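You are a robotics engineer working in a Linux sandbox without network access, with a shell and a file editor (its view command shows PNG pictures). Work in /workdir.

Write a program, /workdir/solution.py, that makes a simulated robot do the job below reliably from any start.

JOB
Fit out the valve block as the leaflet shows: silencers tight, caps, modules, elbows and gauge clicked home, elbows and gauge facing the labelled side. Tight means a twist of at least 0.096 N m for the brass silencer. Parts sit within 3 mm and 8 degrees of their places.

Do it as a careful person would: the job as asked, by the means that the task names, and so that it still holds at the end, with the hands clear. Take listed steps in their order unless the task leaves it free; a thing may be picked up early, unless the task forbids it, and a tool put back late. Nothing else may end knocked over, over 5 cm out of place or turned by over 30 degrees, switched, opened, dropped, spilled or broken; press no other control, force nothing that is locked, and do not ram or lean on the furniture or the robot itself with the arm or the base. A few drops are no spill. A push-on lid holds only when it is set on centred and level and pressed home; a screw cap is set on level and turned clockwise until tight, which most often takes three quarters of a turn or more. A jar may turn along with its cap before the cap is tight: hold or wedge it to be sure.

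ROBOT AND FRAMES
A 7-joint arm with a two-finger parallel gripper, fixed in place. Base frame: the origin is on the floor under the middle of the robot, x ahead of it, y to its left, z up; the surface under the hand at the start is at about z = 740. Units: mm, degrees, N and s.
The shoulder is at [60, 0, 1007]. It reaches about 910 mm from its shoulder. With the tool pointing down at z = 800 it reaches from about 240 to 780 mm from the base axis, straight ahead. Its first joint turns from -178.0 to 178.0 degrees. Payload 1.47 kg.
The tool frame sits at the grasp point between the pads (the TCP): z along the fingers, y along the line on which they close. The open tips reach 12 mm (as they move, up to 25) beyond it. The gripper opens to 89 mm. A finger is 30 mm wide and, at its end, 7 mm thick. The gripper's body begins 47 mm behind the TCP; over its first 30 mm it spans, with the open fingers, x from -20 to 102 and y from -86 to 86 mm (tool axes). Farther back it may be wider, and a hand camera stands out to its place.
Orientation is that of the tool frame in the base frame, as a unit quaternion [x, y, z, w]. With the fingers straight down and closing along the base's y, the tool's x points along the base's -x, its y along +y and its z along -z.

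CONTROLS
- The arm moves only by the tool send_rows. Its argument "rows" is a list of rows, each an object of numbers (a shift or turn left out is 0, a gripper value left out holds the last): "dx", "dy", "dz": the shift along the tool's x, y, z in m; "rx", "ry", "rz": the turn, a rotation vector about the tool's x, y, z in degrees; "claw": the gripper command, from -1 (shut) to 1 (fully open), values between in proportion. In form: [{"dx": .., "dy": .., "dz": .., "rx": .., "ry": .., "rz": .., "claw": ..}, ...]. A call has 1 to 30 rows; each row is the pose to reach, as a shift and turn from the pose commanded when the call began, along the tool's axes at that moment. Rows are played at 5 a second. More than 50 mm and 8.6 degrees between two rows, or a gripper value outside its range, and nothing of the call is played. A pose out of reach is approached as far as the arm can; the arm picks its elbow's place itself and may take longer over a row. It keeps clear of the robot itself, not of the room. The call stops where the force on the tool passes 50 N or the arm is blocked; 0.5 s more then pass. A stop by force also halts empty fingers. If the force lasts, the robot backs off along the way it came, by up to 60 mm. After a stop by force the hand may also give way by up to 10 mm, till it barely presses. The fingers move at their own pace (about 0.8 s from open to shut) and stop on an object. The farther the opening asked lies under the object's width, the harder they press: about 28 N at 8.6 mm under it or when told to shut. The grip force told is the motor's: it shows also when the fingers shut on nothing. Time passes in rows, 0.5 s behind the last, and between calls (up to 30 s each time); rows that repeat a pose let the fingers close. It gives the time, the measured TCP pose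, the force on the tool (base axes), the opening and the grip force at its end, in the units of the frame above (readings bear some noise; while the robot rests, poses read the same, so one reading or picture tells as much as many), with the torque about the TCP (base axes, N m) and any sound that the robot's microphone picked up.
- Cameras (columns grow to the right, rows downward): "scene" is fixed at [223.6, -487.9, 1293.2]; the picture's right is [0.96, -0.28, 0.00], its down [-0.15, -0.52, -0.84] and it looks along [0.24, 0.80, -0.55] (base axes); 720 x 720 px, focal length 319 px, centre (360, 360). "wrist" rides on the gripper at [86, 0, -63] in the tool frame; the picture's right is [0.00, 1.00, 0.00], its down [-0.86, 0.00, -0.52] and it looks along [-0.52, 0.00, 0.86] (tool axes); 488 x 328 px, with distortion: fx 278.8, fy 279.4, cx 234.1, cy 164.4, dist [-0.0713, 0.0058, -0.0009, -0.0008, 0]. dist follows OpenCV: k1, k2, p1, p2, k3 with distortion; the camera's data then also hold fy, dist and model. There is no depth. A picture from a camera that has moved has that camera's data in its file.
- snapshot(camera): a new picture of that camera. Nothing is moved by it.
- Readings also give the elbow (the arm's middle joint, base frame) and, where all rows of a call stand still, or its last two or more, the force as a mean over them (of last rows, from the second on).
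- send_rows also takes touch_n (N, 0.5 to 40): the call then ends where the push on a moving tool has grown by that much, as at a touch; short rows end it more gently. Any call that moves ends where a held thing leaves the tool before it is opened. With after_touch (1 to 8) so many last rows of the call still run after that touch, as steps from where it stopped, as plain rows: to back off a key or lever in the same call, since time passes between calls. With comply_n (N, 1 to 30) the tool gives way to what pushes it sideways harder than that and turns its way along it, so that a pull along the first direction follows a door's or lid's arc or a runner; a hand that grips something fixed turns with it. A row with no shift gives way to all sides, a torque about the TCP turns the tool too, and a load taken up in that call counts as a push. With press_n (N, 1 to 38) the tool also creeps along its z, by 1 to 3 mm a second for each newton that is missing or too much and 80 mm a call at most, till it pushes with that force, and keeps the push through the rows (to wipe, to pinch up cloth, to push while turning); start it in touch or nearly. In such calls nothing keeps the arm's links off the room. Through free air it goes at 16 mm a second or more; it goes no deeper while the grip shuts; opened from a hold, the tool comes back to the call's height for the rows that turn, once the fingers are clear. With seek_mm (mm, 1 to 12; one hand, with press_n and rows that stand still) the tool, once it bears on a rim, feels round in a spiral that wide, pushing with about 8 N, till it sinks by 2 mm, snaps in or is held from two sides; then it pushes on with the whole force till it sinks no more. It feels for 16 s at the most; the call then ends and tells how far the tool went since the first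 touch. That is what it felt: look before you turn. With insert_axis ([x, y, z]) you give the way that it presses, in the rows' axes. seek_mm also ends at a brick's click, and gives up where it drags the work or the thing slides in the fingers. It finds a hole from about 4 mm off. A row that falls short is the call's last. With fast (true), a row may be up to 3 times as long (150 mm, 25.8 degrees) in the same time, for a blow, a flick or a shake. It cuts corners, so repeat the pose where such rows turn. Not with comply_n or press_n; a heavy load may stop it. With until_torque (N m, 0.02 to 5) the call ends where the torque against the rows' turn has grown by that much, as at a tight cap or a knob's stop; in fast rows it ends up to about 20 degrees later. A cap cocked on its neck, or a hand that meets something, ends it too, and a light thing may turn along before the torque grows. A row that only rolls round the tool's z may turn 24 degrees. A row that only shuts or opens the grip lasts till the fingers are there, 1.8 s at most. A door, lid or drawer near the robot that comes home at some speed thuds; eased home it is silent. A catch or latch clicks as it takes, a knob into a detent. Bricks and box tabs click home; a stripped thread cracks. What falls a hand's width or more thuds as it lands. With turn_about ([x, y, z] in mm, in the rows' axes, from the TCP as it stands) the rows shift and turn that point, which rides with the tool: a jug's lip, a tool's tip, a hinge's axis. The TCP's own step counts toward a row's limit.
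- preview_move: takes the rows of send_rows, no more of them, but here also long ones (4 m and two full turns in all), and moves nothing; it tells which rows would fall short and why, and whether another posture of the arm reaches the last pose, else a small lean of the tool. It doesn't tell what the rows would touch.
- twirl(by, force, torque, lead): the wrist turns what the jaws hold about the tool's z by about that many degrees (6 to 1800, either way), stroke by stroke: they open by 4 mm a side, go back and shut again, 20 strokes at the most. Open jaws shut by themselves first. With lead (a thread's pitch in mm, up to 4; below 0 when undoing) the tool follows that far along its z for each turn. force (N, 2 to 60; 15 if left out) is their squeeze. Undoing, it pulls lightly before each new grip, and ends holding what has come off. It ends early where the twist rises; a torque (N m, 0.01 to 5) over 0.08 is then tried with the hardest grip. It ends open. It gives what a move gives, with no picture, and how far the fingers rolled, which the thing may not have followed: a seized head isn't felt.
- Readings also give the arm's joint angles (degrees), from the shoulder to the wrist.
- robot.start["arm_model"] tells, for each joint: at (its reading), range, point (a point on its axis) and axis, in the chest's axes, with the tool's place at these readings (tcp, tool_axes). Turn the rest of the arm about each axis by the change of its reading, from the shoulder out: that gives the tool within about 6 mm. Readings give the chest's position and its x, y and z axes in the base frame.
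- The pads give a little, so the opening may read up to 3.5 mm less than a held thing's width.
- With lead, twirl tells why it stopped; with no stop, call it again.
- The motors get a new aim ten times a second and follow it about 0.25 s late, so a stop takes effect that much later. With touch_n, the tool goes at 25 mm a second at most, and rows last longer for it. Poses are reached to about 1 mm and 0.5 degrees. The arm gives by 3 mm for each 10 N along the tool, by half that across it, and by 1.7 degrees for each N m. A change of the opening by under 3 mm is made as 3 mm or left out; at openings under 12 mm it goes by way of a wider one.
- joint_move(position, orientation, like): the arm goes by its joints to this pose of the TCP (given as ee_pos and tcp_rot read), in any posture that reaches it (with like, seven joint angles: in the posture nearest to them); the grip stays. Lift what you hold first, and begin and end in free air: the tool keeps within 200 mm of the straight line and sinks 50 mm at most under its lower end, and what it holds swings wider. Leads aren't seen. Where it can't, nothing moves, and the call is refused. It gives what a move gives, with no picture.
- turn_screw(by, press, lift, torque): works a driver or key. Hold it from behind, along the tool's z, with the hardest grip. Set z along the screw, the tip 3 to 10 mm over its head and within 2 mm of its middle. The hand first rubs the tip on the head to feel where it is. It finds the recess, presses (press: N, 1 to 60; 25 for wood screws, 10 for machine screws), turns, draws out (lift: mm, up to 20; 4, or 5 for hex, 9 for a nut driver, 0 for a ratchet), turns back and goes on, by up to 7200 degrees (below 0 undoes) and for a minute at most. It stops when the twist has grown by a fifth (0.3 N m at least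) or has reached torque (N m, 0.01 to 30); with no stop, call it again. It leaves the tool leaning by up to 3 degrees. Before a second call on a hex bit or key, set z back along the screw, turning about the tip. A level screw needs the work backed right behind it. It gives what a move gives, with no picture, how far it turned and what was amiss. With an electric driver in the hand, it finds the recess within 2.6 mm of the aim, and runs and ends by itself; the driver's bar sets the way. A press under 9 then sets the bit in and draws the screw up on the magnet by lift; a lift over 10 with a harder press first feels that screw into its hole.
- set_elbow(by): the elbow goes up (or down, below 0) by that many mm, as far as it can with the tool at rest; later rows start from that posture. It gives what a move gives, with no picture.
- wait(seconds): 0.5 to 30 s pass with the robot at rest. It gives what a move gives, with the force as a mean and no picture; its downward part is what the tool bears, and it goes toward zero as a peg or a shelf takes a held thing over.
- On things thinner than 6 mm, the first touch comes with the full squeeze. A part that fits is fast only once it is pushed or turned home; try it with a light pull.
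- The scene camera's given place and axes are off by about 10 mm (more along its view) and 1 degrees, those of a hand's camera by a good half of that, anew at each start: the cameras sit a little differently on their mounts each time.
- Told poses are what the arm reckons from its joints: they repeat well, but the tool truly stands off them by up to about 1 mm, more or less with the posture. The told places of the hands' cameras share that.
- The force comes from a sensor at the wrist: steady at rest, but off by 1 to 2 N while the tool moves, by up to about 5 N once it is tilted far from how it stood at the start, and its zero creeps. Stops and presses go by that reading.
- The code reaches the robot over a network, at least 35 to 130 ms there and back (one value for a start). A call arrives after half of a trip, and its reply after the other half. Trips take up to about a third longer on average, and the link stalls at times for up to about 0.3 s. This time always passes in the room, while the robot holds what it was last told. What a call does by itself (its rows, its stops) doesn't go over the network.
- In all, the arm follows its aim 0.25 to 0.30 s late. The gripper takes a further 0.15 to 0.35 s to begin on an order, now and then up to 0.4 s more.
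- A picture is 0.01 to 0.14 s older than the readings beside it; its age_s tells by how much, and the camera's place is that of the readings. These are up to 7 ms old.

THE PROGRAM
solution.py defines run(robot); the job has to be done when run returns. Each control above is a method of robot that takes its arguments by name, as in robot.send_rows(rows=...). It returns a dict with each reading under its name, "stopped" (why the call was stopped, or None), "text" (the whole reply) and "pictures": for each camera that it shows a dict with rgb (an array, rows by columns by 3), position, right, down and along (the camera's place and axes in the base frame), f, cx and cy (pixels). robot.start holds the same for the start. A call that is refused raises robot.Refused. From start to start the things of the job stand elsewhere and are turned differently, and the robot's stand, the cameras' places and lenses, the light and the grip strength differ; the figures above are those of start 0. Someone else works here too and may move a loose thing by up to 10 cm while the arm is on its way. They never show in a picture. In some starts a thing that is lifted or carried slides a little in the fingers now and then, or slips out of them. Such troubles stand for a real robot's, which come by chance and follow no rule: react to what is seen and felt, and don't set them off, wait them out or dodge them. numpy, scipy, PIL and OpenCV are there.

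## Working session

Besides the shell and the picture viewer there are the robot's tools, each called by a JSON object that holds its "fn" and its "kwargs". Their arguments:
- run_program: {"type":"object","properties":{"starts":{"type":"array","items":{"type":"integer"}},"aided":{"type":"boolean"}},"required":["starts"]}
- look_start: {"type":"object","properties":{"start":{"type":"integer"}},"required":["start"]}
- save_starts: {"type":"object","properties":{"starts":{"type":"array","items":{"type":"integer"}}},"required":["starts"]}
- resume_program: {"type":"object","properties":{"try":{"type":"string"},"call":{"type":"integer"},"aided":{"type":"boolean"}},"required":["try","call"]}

Start 0 reads:
t: 0.0
ee_pos: [352.5, 401.2, 1101.7]
tcp_rot: [0.0, 1.0, 0.0, 0.0]
force: [0.0, 0.0, 0.0]
wrist_torque: [0.0, 0.0, 0.0]
grip_width: 88.9
grip_force: 0.0
joint angles: [53.4, 4.1, 0.5, 90.0, -0.1, 85.9, -126.0]
elbow: [103.2, 59.0, 1294.9]
chest position: [-0.0, 0.0, 1006.9]
chest axes: [[1.0, 0.0, 0.0], [0.0, 1.0, 0.0], [0.0, 0.0, 1.0]]
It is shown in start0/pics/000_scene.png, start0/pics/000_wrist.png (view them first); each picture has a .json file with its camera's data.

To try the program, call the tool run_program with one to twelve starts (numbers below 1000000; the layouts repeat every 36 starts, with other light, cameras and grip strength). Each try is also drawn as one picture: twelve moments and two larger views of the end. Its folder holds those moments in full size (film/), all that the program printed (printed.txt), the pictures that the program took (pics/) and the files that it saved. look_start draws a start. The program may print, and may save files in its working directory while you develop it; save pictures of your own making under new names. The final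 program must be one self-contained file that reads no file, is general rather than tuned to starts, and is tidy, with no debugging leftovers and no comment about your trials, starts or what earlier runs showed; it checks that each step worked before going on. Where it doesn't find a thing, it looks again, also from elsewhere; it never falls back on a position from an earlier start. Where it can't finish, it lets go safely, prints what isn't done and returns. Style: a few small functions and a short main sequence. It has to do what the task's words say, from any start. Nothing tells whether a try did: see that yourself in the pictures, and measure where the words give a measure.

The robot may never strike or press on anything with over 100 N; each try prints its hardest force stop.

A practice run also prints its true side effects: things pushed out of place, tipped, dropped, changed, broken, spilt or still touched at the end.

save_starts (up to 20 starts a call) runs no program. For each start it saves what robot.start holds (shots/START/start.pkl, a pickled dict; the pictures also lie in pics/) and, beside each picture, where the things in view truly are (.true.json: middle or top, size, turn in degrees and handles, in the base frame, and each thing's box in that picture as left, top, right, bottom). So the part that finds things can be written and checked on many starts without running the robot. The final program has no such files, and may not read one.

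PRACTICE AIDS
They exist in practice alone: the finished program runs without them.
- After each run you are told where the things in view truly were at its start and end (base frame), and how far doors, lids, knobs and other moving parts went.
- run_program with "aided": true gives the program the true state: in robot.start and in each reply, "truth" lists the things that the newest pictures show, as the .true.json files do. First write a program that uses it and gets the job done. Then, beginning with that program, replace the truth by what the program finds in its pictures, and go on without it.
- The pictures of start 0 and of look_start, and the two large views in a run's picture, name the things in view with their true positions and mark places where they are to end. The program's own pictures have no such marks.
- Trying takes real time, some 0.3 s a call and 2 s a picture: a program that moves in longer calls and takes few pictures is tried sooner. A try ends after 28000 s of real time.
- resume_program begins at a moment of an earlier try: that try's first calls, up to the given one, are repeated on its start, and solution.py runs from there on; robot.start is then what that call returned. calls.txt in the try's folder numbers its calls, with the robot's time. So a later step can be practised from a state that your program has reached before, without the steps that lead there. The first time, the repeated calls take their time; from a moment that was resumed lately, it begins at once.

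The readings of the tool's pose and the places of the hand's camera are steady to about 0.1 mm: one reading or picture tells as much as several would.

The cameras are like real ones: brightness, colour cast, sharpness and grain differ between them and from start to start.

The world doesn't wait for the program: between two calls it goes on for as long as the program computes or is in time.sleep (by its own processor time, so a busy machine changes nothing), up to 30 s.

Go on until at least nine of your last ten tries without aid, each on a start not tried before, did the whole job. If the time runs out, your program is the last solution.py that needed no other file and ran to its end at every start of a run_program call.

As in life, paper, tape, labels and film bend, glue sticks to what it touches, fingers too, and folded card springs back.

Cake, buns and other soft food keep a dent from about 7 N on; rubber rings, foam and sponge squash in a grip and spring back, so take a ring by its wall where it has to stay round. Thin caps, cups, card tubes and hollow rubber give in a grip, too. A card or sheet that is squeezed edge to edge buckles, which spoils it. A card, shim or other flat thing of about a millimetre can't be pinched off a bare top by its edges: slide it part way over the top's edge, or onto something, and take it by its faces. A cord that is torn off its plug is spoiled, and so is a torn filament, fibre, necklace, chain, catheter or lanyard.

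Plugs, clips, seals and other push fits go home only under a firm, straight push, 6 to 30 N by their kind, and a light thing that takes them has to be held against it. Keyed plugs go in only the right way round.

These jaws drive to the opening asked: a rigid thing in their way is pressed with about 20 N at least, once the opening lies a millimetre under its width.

```bash
cd /workdir; ls -laR . | head -50; cat start0/pics/*.json; nproc; free -g; python3 -c "import cv2, scipy, numpy; print(cv2.__version__, scipy.__version__, numpy.__version__)"
```

```text
.:
total 16
drwxr-xr-x  4 agent agent 4096 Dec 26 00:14 .
drwxr-xr-x 22 root  root  4096 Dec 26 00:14 ..
drwxr-xr-x  2 agent agent 4096 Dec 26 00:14 pics
drwxr-xr-x  3 agent agent 4096 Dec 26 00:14 start0

./pics:
total 8
drwxr-xr-x 2 agent agent 4096 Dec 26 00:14 .
drwxr-xr-x 4 agent agent 4096 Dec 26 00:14 ..

./start0:
total 12
drwxr-xr-x 3 agent agent 4096 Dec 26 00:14 .
drwxr-xr-x 4 agent agent 4096 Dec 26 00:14 ..
drwxr-xr-x 2 agent agent 4096 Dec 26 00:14 pics

./start0/pics:
total 912
drwxr-xr-x 2 agent agent   4096 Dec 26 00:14 .
drwxr-xr-x 3 agent agent   4096 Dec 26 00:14 ..
-rw-r--r-- 1 agent agent    196 Jan  1  1970 000_scene.json
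-rw-r--r-- 1 agent agent 653278 Jan  1  1970 000_scene.png
-rw-r--r-- 1 agent agent    272 Jan  1  1970 000_wrist.json
-rw-r--r-- 1 agent agent 258987 Jan  1  1970 000_wrist.png
{"position": [223.6, -487.9, 1293.2], "right": [0.9592, -0.2827, 0.0], "down": [-0.1547, -0.5249, -0.837], "along": [0.2366, 0.8028, -0.5473], "f": 318.6, "cx": 360.0, "cy": 360.0, "age_s": 0.063}{"position": [266.7, 401.1, 1164.1], "right": [0.0012, 1.0, 0.0003], "down": [0.855, -0.0012, 0.5187], "along": [0.5187, -0.0004, -0.855], "f": 278.8, "cx": 234.1, "cy": 164.4, "fy": 279.4, "dist": [-0.0713, 0.0058, -0.0009, -0.0008, 0], "model": "radial", "age_s": 0.025}2
               total        used        free      shared  buff/cache   available
Mem:               3           0           3           0           0           3
Swap:              0           0           0
4.12.0 1.16.1 2.3.5
```

View /workdir/start0/pics/000_scene.png

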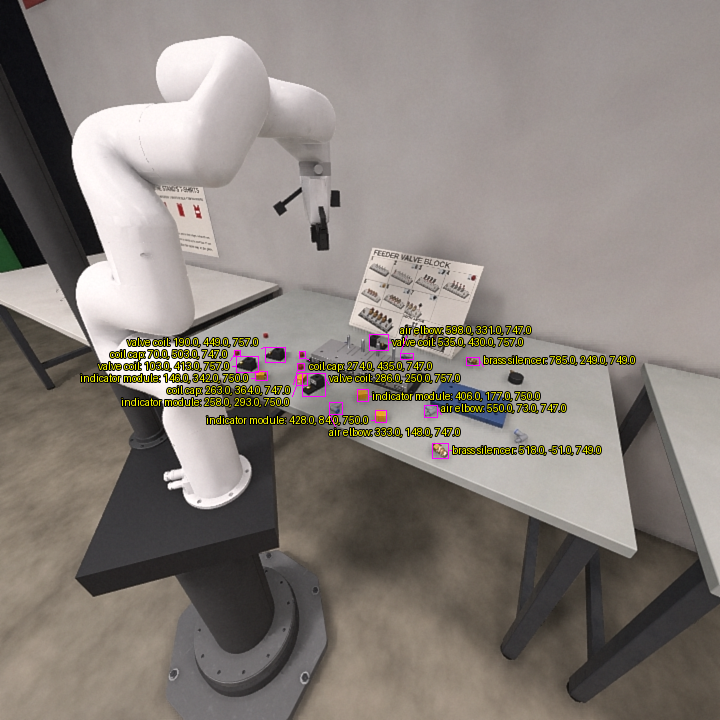

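View /workdir/start0/pics/000_wrist.png

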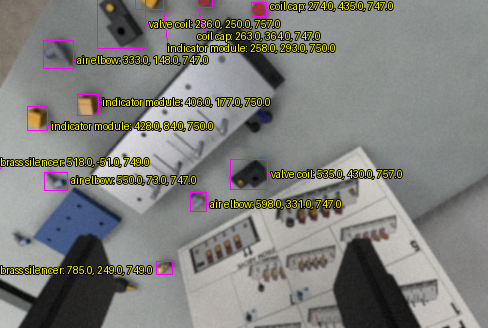

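{"fn": "save_starts", "kwargs": {"starts": [0,1,2,3,4,5,6,7,8,9,10,11,12,13,14,15,16,17,18,19]}}

```text
shots/0: start.pkl, pics/000_scene.true.json, pics/000_wrist.true.json
shots/1: start.pkl, pics/000_scene.true.json, pics/000_wrist.true.json
shots/2: start.pkl, pics/000_scene.true.json, pics/000_wrist.true.json
shots/3: start.pkl, pics/000_scene.true.json, pics/000_wrist.true.json
shots/4: start.pkl, pics/000_scene.true.json, pics/000_wrist.true.json
shots/5: start.pkl, pics/000_scene.true.json, pics/000_wrist.true.json
shots/6: start.pkl, pics/000_scene.true.json, pics/000_wrist.true.json
shots/7: start.pkl, pics/000_scene.true.json, pics/000_wrist.true.json
shots/8: start.pkl, pics/000_scene.true.json, pics/000_wrist.true.json
shots/9: start.pkl, pics/000_scene.true.json, pics/000_wrist.true.json
shots/10: start.pkl, pics/000_scene.true.json, pics/000_wrist.true.json
shots/11: start.pkl, pics/000_scene.true.json, pics/000_wrist.true.json
shots/12: start.pkl, pics/000_scene.true.json, pics/000_wrist.true.json
shots/13: start.pkl, pics/000_scene.true.json, pics/000_wrist.true.json
shots/14: start.pkl, pics/000_scene.true.json, pics/000_wrist.true.json
shots/15: start.pkl, pics/000_scene.true.json, pics/000_wrist.true.json
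shots/16: start.pkl, pics/000_scene.true.json, pics/000_wrist.true.json
shots/17: start.pkl, pics/000_scene.true.json, pics/000_wrist.true.json
shots/18: start.pkl, pics/000_scene.true.json, pics/000_wrist.true.json
shots/19: start.pkl, pics/000_scene.true.json, pics/000_wrist.true.json
```

{"fn": "look_start", "kwargs": {"start": 1}}

```text
t: 0.0
ee_pos: [441.0, 301.0, 1028.0]
tcp_rot: [0.0, 1.0, 0.0, 0.0]
force: [0.0, 0.0, 0.0]
wrist_torque: [0.0, 0.0, 0.0]
grip_width: 88.9
grip_force: 0.1
joint angles: [35.1, 1.3, 3.2, 105.4, -0.1, 73.3, -141.7]
elbow: [107.1, 36.0, 1298.9]
chest position: [0.1, -0.1, 1007.0]
chest axes: [[1.0, 0.0, 0.0], [0.0, 1.0, 0.0], [0.0, 0.0, 1.0]]
pictures: runs/002_start1/pics/000_scene.png, runs/002_start1/pics/000_wrist.png
```

```bash
cd /workdir; cat shots/0/pics/000_scene.true.json; echo; cat shots/0/pics/000_wrist.true.json; echo; python3 -c "
import pickle
d=pickle.load(open('shots/0/start.pkl','rb'))
for k,v in d.items():
    if k=='pictures':
        for c,p in v.items(): print(c,{a:(b if a!='rgb' else b.shape) for a,b in p.items()})
    else: print(k,v)
"; pip list 2>/dev/null
```

```text
{"time_s": 0.0, "things": [{"name": "valve coil", "centre": [190.0, 449.0, 757.0], "size": [28.0, 60.0, 34.0], "yaw": -127.0, "tilt": 0, "foot_top_z": [740.0, 774.0], "box": [265, 347, 285, 362]}, {"name": "valve coil", "centre": [103.0, 413.0, 757.0], "size": [28.0, 60.0, 34.0], "yaw": -129.0, "tilt": 0, "foot_top_z": [740.0, 774.0], "box": [236, 356, 258, 372]}, {"name": "valve coil", "centre": [535.0, 430.0, 757.0], "size": [28.0, 60.0, 34.0], "yaw": 42.0, "tilt": 0, "foot_top_z": [740.0, 774.0], "box": [369, 334, 388, 350]}, {"name": "valve coil", "centre": [286.0, 250.0, 757.0], "size": [28.0, 60.0, 34.0], "yaw": -59.0, "tilt": 0, "foot_top_z":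 [740.0, 774.0], "box": [302, 373, 325, 396]}, {"name": "brass silencer", "centre": [518.0, -51.0, 749.0], "size": [21.0, 18.0, 38.0], "yaw": 20.0, "tilt": 93, "foot_top_z": [739.0, 759.0], "box": [432, 443, 448, 458]}, {"name": "brass silencer", "centre": [785.0, 249.0, 749.0], "size": [21.0, 18.0, 38.0], "yaw": -148.0, "tilt": 93, "foot_top_z": [739.0, 759.0], "box": [466, 357, 479, 365]}, {"name": "coil cap", "centre": [70.0, 503.0, 747.0], "size": [18.0, 18.0, 14.0], "yaw": -111.0, "tilt": 0, "foot_top_z": [740.0, 754.0], "box": [234, 350, 240, 356]}, {"name": "coil cap", "centre": [274.0, 435.0, 747.0], "size": [18.0, 18.0, 14.0], "yaw": 164.0, "tilt": 0, "foot_top_z": [740.0, 754.0], "box": [299, 351, 305, 358]}, {"name": "coil cap", "centre": [263.0, 364.0, 747.0], "size": [18.0, 18.0, 14.0], "yaw": -91.0, "tilt": 0, "foot_top_z": [740.0, 754.0], "box": [297, 363, 304, 370]}, {"name": "indicator module", "centre": [146.0, 342.0, 750.0], "size": [20.0, 20.0, 26.0], "yaw": 159.0, "tilt": 90, "foot_top_z": [740.0, 760.0], "box": [255, 371, 267, 380]}, {"name": "indicator module", "centre": [406.0, 177.0, 750.0], "size": [20.0, 20.0, 26.0], "yaw": -4.0, "tilt": 90, "foot_top_z": [740.0, 760.0], "box": [357, 389, 368, 401]}, {"name": "indicator module", "centre": [428.0, 84.0, 750.0], "size": [20.0, 20.0, 26.0], "yaw": -23.0, "tilt": 90, "foot_top_z": [740.0, 760.0], "box": [375, 410, 386, 422]}, {"name": "indicator module", "centre": [258.0, 293.0, 750.0], "size": [20.0, 20.0, 26.0], "yaw": -129.0, "tilt": 90, "foot_top_z": [740.0, 760.0], "box": [296, 373, 307, 385]}, {"name": "air elbow", "centre": [598.0, 331.0, 747.0], "size": [14.0, 28.0, 36.0], "yaw": -131.0, "tilt": 90, "foot_top_z": [740.0, 754.0], "box": [400, 353, 413, 359]}, {"name": "air elbow", "centre":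 [333.0, 148.0, 747.0], "size": [14.0, 28.0, 36.0], "yaw": -64.0, "tilt": 90, "foot_top_z": [740.0, 754.0], "box": [329, 402, 342, 414]}, {"name": "air elbow", "centre": [550.0, 73.0, 747.0], "size": [14.0, 28.0, 36.0], "yaw": 110.0, "tilt": 90, "foot_top_z": [740.0, 754.0], "box": [424, 405, 437, 417]}]}
{"time_s": 0.0, "things": [{"name": "valve coil", "centre": [190.0, 449.0, 757.0], "size": [28.0, 60.0, 34.0], "yaw": -127.0, "tilt": 0, "foot_top_z": [740.0, 774.0]}, {"name": "valve coil", "centre": [103.0, 413.0, 757.0], "size": [28.0, 60.0, 34.0], "yaw": -129.0, "tilt": 0, "foot_top_z": [740.0, 774.0]}, {"name": "valve coil", "centre": [535.0, 430.0, 757.0], "size": [28.0, 60.0, 34.0], "yaw": 42.0, "tilt": 0, "foot_top_z": [740.0, 774.0], "box": [230, 159, 267, 189]}, {"name": "valve coil", "centre": [286.0, 250.0, 757.0], "size": [28.0, 60.0, 34.0], "yaw": -59.0, "tilt": 0, "foot_top_z": [740.0, 774.0], "box": [97, -8, 145, 48]}, {"name": "brass silencer", "centre": [518.0, -51.0, 749.0], "size": [21.0, 18.0, 38.0], "yaw": 20.0, "tilt": 93, "foot_top_z": [739.0, 759.0], "box": [-24, 157, -5, 171]}, {"name": "brass silencer", "centre": [785.0, 249.0, 749.0], "size": [21.0, 18.0, 38.0], "yaw": -148.0, "tilt": 93, "foot_top_z": [739.0, 759.0], "box": [156, 261, 172, 274]}, {"name": "coil cap", "centre": [70.0, 503.0, 747.0], "size": [18.0, 18.0, 14.0], "yaw": -111.0, "tilt": 0, "foot_top_z": [740.0, 754.0]}, {"name": "coil cap", "centre": [274.0, 435.0, 747.0], "size": [18.0, 18.0, 14.0], "yaw": 164.0, "tilt": 0, "foot_top_z": [740.0, 754.0], "box": [251, 2, 266, 16]}, {"name": "coil cap", "centre": [263.0, 364.0, 747.0], "size": [18.0, 18.0, 14.0], "yaw": -91.0, "tilt": 0, "foot_top_z": [740.0, 754.0], "box": [197, -9, 212, 7]}, {"name": "indicator module", "centre":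 [146.0, 342.0, 750.0], "size": [20.0, 20.0, 26.0], "yaw": 159.0, "tilt": 90, "foot_top_z": [740.0, 760.0]}, {"name": "indicator module", "centre": [406.0, 177.0, 750.0], "size": [20.0, 20.0, 26.0], "yaw": -4.0, "tilt": 90, "foot_top_z": [740.0, 760.0], "box": [77, 94, 98, 115]}, {"name": "indicator module", "centre": [428.0, 84.0, 750.0], "size": [20.0, 20.0, 26.0], "yaw": -23.0, "tilt": 90, "foot_top_z": [740.0, 760.0], "box": [27, 106, 47, 130]}, {"name": "indicator module", "centre": [258.0, 293.0, 750.0], "size": [20.0, 20.0, 26.0], "yaw": -129.0, "tilt": 90, "foot_top_z": [740.0, 760.0], "box": [135, -18, 163, 9]}, {"name": "air elbow", "centre": [598.0, 331.0, 747.0], "size": [14.0, 28.0, 36.0], "yaw": -131.0, "tilt": 90, "foot_top_z": [740.0, 754.0], "box": [190, 192, 206, 211]}, {"name": "air elbow", "centre": [333.0, 148.0, 747.0], "size": [14.0, 28.0, 36.0], "yaw": -64.0, "tilt": 90, "foot_top_z": [740.0, 754.0], "box": [43, 40, 73, 68]}, {"name": "air elbow", "centre": [550.0, 73.0, 747.0], "size": [14.0, 28.0, 36.0], "yaw": 110.0, "tilt": 90, "foot_top_z": [740.0, 754.0], "box": [44, 172, 67, 190]}]}
stopped None
text t: 0.0
ee_pos: [352.5, 401.2, 1101.7]
tcp_rot: [0.0, 1.0, 0.0, 0.0]
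force: [0.0, 0.0, 0.0]
wrist_torque: [0.0, 0.0, 0.0]
grip_width: 88.9
grip_force: 0.0
joint angles: [53.4, 4.1, 0.5, 90.0, -0.1, 85.9, -126.0]
elbow: [103.2, 59.0, 1294.9]
chest position: [-0.0, 0.0, 1006.9]
chest axes: [[1.0, 0.0, 0.0], [0.0, 1.0, 0.0], [0.0, 0.0, 1.0]]
t 0.0
ee_pos [352.5, 401.2, 1101.7]
tcp_rot [0.0, 1.0, 0.0, 0.0]
force [0.0, 0.0, 0.0]
wrist_torque [0.0, 0.0, 0.0]
grip_width 88.9
grip_force 0.0
joint angles [53.4, 4.1, 0.5, 90.0, -0.1, 85.9, -126.0]
elbow [103.2, 59.0, 1294.9]
chest position [-0.0, 0.0, 1006.9]
chest axes [[1.0, 0.0, 0.0], [0.0, 1.0, 0.0], [0.0, 0.0, 1.0]]
scene {'position': array([ 223.6, -487.9, 1293.2]), 'right': array([ 0.9592, -0.2827,  0.    ]), 'down': array([-0.1547, -0.5249, -0.837 ]), 'along': array([ 0.2366,  0.8028, -0.5473]), 'f': 318.6, 'cx': 360.0, 'cy': 360.0, 'age_s': 0.063, 'rgb': (720, 720, 3)}
wrist {'position': array([ 266.7,  401.1, 1164.1]), 'right': array([1.2e-03, 1.0e+00, 3.0e-04]), 'down': array([ 0.855 , -0.0012,  0.5187]), 'along': array([ 5.187e-01, -4.000e-04, -8.550e-01]), 'f': 278.8, 'cx': 234.1, 'cy': 164.4, 'fy': 279.4, 'dist': array([-0.0713,  0.0058, -0.0009, -0.0008,  0.    ]), 'model': 'radial', 'age_s': 0.025, 'rgb': (328, 488, 3)}
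arm_model {'at': [53.41, 4.1, 0.52, 89.98, -0.06, 85.91, -126.03], 'range': [[-175.0, 175.0], [-116.0, 118.0], [-175.0, 175.0], [-3.0, 181.0], [-175.0, 175.0], [-95.0, 178.0], [-175.0, 175.0]], 'point': [[60.0, 0.0, 0.0], [60.0, 0.0, 0.0], [72.5, 16.8, 292.3], [103.3, 59.1, 288.5], [307.7, 339.7, 341.5], [307.7, 339.7, 341.5], [352.5, 401.1, 244.5]], 'axis': [[0.0, 0.0, 1.0], [-0.8029, 0.5961, 0.0], [0.0426, 0.0574, 0.9974], [-0.8083, 0.5888, 0.0006], [0.5873, 0.8063, -0.0711], [-0.8083, 0.5887, -0.0004], [0.0004, 0.0, -1.0]], 'slides': [False, False, False, False, False, False, False], 'tcp': [352.6, 401.1, 94.7], 'tool_axes': [[-1.0, 0.0007, -0.0004], [0.0007, 1.0, 0.0], [0.0004, 0.0, -1.0]]}
```

View /workdir/runs/002_start1/pics/000_scene.png

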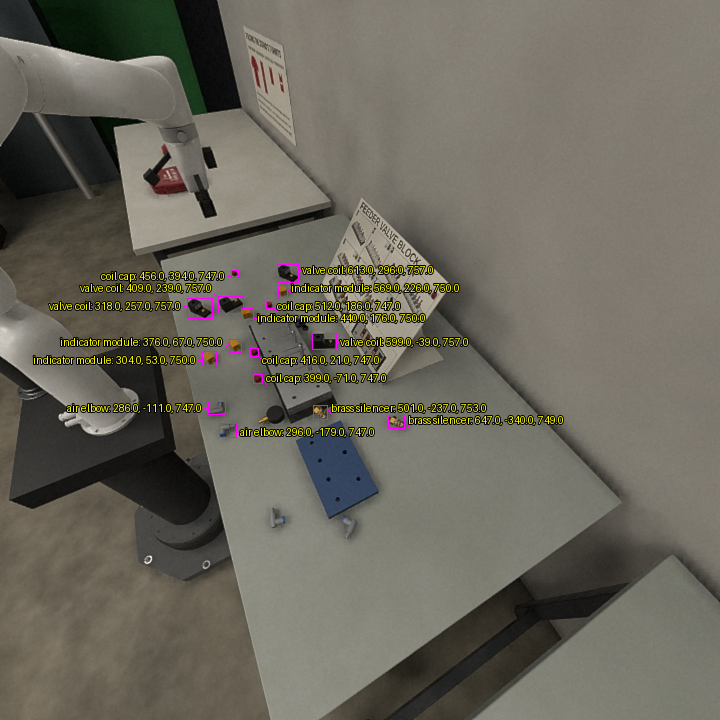

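View /workdir/runs/002_start1/pics/000_wrist.png

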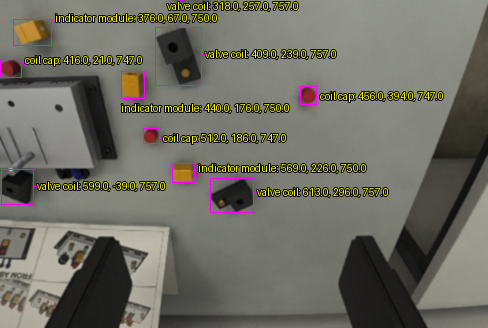

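```bash
cd /workdir; mkdir -p tmp; python3 -c "
import pickle,json,cv2,numpy as np
from collections import Counter
ims=[];ws=[]
for s in range(20):
    d=pickle.load(open(f'shots/{s}/start.pkl','rb'))
    t=json.load(open(f'shots/{s}/pics/000_scene.true.json'))
    t2=json.load(open(f'shots/{s}/pics/000_wrist.true.json'))
    print(s,d['ee_pos'],d['tcp_rot'],d['pictures']['scene']['position'],d['pictures']['scene']['f'],d['pictures']['scene']['rgb'].shape,d['pictures']['wrist']['rgb'].shape,d['pictures']['wrist']['f'],dict(Counter(x['name'] for x in t['things'])), [k for k in t if k not in('time_s','things')], t['things'][0]['foot_top_z'])
    ims.append(cv2.resize(d['pictures']['scene']['rgb'],(480,480),interpolation=cv2.INTER_AREA)); ws.append(d['pictures']['wrist']['rgb'])
m=np.vstack([np.hstack(ims[i*4:i*4+4]) for i in range(3)])
cv2.imwrite('tmp/m.png',m[...,::-1])
m=np.vstack([np.hstack(ws[i*4:i*4+4]) for i in range(5)])
cv2.imwrite('tmp/w.png',m[...,::-1])
"
```

```text
0 [352.5, 401.2, 1101.7] [0.0, 1.0, 0.0, 0.0] [ 223.6 -487.9 1293.2] 318.6 (720, 720, 3) (328, 488, 3) 278.8 {'valve coil': 4, 'brass silencer': 2, 'coil cap': 3, 'indicator module': 4, 'air elbow': 3} [] [740.0, 774.0]
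1 [441.0, 301.0, 1028.0] [0.0, 1.0, 0.0, 0.0] [ 404.4 -641.4 1443.4] 338.0 (720, 720, 3) (328, 488, 3) 278.8 {'valve coil': 4, 'brass silencer': 2, 'coil cap': 4, 'indicator module': 4, 'air elbow': 2} [] [740.0, 774.0]
2 [377.9, -169.9, 1116.6] [0.0, 1.0, 0.0, 0.0] [  57.9 -495.4 1449.4] 309.9 (720, 720, 3) (328, 488, 3) 278.8 {'valve coil': 4, 'brass silencer': 2, 'coil cap': 4, 'indicator module': 4, 'air elbow': 2} [] [740.0, 774.0]
3 [194.3, 437.3, 1118.2] [0.0, 1.0, 0.001, 0.0] [ 402.3 -636.2 1289.4] 329.2 (720, 720, 3) (328, 488, 3) 278.8 {'valve coil': 4, 'brass silencer': 2, 'coil cap': 4, 'indicator module': 4, 'air elbow': 2} [] [740.0, 774.0]
4 [343.0, 193.3, 1110.3] [0.0, 1.0, 0.0, 0.0] [ 222.4  643.4 1441.6] 272.2 (720, 720, 3) (328, 488, 3) 278.8 {'valve coil': 4, 'brass silencer': 2, 'coil cap': 4, 'indicator module': 4, 'air elbow': 2} [] [740.0, 774.0]
5 [431.9, 152.5, 1069.9] [0.0, 1.0, 0.0, 0.0] [ 401.1  644.  1441.2] 263.3 (720, 720, 3) (328, 488, 3) 278.8 {'valve coil': 4, 'brass silencer': 2, 'coil cap': 4, 'indicator module': 4, 'air elbow': 2} [] [740.0, 774.0]
6 [434.1, -305.0, 1021.0] [0.0, 1.0, 0.0, 0.0] [ 225.9 -493.6 1282.7] 312.3 (720, 720, 3) (328, 488, 3) 278.8 {'valve coil': 4, 'brass silencer': 2, 'coil cap': 4, 'indicator module': 4, 'air elbow': 2} [] [740.0, 774.0]
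7 [420.5, -86.8, 1040.8] [0.0, 1.0, 0.001, 0.0] [ 401.8  638.7 1291.7] 350.8 (720, 720, 3) (328, 488, 3) 278.8 {'valve coil': 4, 'brass silencer': 2, 'coil cap': 4, 'indicator module': 4, 'air elbow': 2} [] [740.0, 774.0]
8 [301.1, -302.7, 1101.7] [-0.001, 1.0, 0.001, 0.0] [ 403.   489.6 1284.4] 257.5 (720, 720, 3) (328, 488, 3) 278.8 {'valve coil': 4, 'brass silencer': 2, 'coil cap': 4, 'indicator module': 4, 'air elbow': 2} [] [740.0, 774.0]
9 [461.6, 268.3, 1021.7] [0.0, 1.0, 0.0, 0.0] [ 400.2 -637.9 1286. ] 278.8 (720, 720, 3) (328, 488, 3) 278.8 {'valve coil': 4, 'brass silencer': 2, 'indicator module': 4, 'air elbow': 4, 'pressure gauge': 1, 'leaflet': 1} [] [740.0, 774.0]
10 [377.4, 6.2, 1076.3] [0.001, 1.0, 0.0, 0.0] [ 224.2  495.1 1447.9] 279.6 (720, 720, 3) (328, 488, 3) 278.8 {'valve coil': 4, 'brass silencer': 2, 'coil cap': 4, 'indicator module': 4, 'air elbow': 2} [] [740.0, 774.0]
11 [252.2, 302.5, 1099.3] [-0.001, 1.0, 0.0, 0.0] [ 399.6  493.7 1447.8] 323.8 (720, 720, 3) (328, 488, 3) 278.8 {'valve coil': 4, 'brass silencer': 2, 'coil cap': 4, 'indicator module': 4, 'air elbow': 2} [] [740.0, 774.0]
12 [390.2, 191.4, 1098.2] [0.0, 1.0, 0.0, 0.0] [ 221.1  643.4 1447.9] 273.3 (720, 720, 3) (328, 488, 3) 278.8 {'valve coil': 4, 'brass silencer': 2, 'coil cap': 4, 'indicator module': 4, 'air elbow': 2} [] [740.0, 774.0]
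13 [458.5, 212.5, 1051.1] [0.003, 1.0, 0.0, 0.001] [  60.3 -493.8 1292.3] 296.9 (720, 720, 3) (328, 488, 3) 278.8 {'valve coil': 4, 'brass silencer': 2, 'coil cap': 4, 'indicator module': 4, 'air elbow': 2} [] [740.0, 774.0]
14 [466.9, 39.7, 1057.1] [0.0, 1.0, 0.0, 0.0] [  59.9 -494.8 1291.5] 299.2 (720, 720, 3) (328, 488, 3) 278.8 {'valve coil': 4, 'brass silencer': 2, 'coil cap': 4, 'indicator module': 4, 'air elbow': 2} [] [740.0, 774.0]
15 [390.8, 25.4, 1052.2] [0.0, 1.0, 0.0, 0.0] [ 224.1  496.3 1447.4] 286.6 (720, 720, 3) (328, 488, 3) 278.8 {'valve coil': 4, 'brass silencer': 2, 'coil cap': 4, 'indicator module': 4, 'air elbow': 2} [] [740.0, 774.0]
16 [339.0, 126.7, 1120.0] [0.0, 1.0, 0.0, 0.0] [ 404.5  641.3 1443.6] 331.5 (720, 720, 3) (328, 488, 3) 278.8 {'valve coil': 4, 'brass silencer': 2, 'coil cap': 4, 'indicator module': 4, 'air elbow': 2} [] [740.0, 774.0]
17 [336.2, 344.7, 1022.1] [-0.002, 1.0, 0.0, 0.0] [ 397.9  644.7 1281. ] 241.3 (720, 720, 3) (328, 488, 3) 278.8 {'valve coil': 4, 'brass silencer': 2, 'coil cap': 4, 'indicator module': 4, 'air elbow': 2} [] [740.0, 774.0]
18 [437.3, 306.6, 1045.3] [0.0, 1.0, 0.0, 0.0] [  57.8 -493.9 1450.2] 363.4 (720, 720, 3) (328, 488, 3) 278.8 {'valve coil': 4, 'brass silencer': 2, 'coil cap': 4, 'indicator module': 4, 'air elbow': 2} [] [740.0, 774.0]
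19 [439.9, -143.4, 1067.8] [0.0, 1.0, 0.0, 0.0] [ 221.6  490.7 1449.7] 307.9 (720, 720, 3) (328, 488, 3) 278.8 {'valve coil': 4, 'brass silencer': 2, 'coil cap': 4, 'indicator module': 4, 'air elbow': 2} [] [740.0, 774.0]
```

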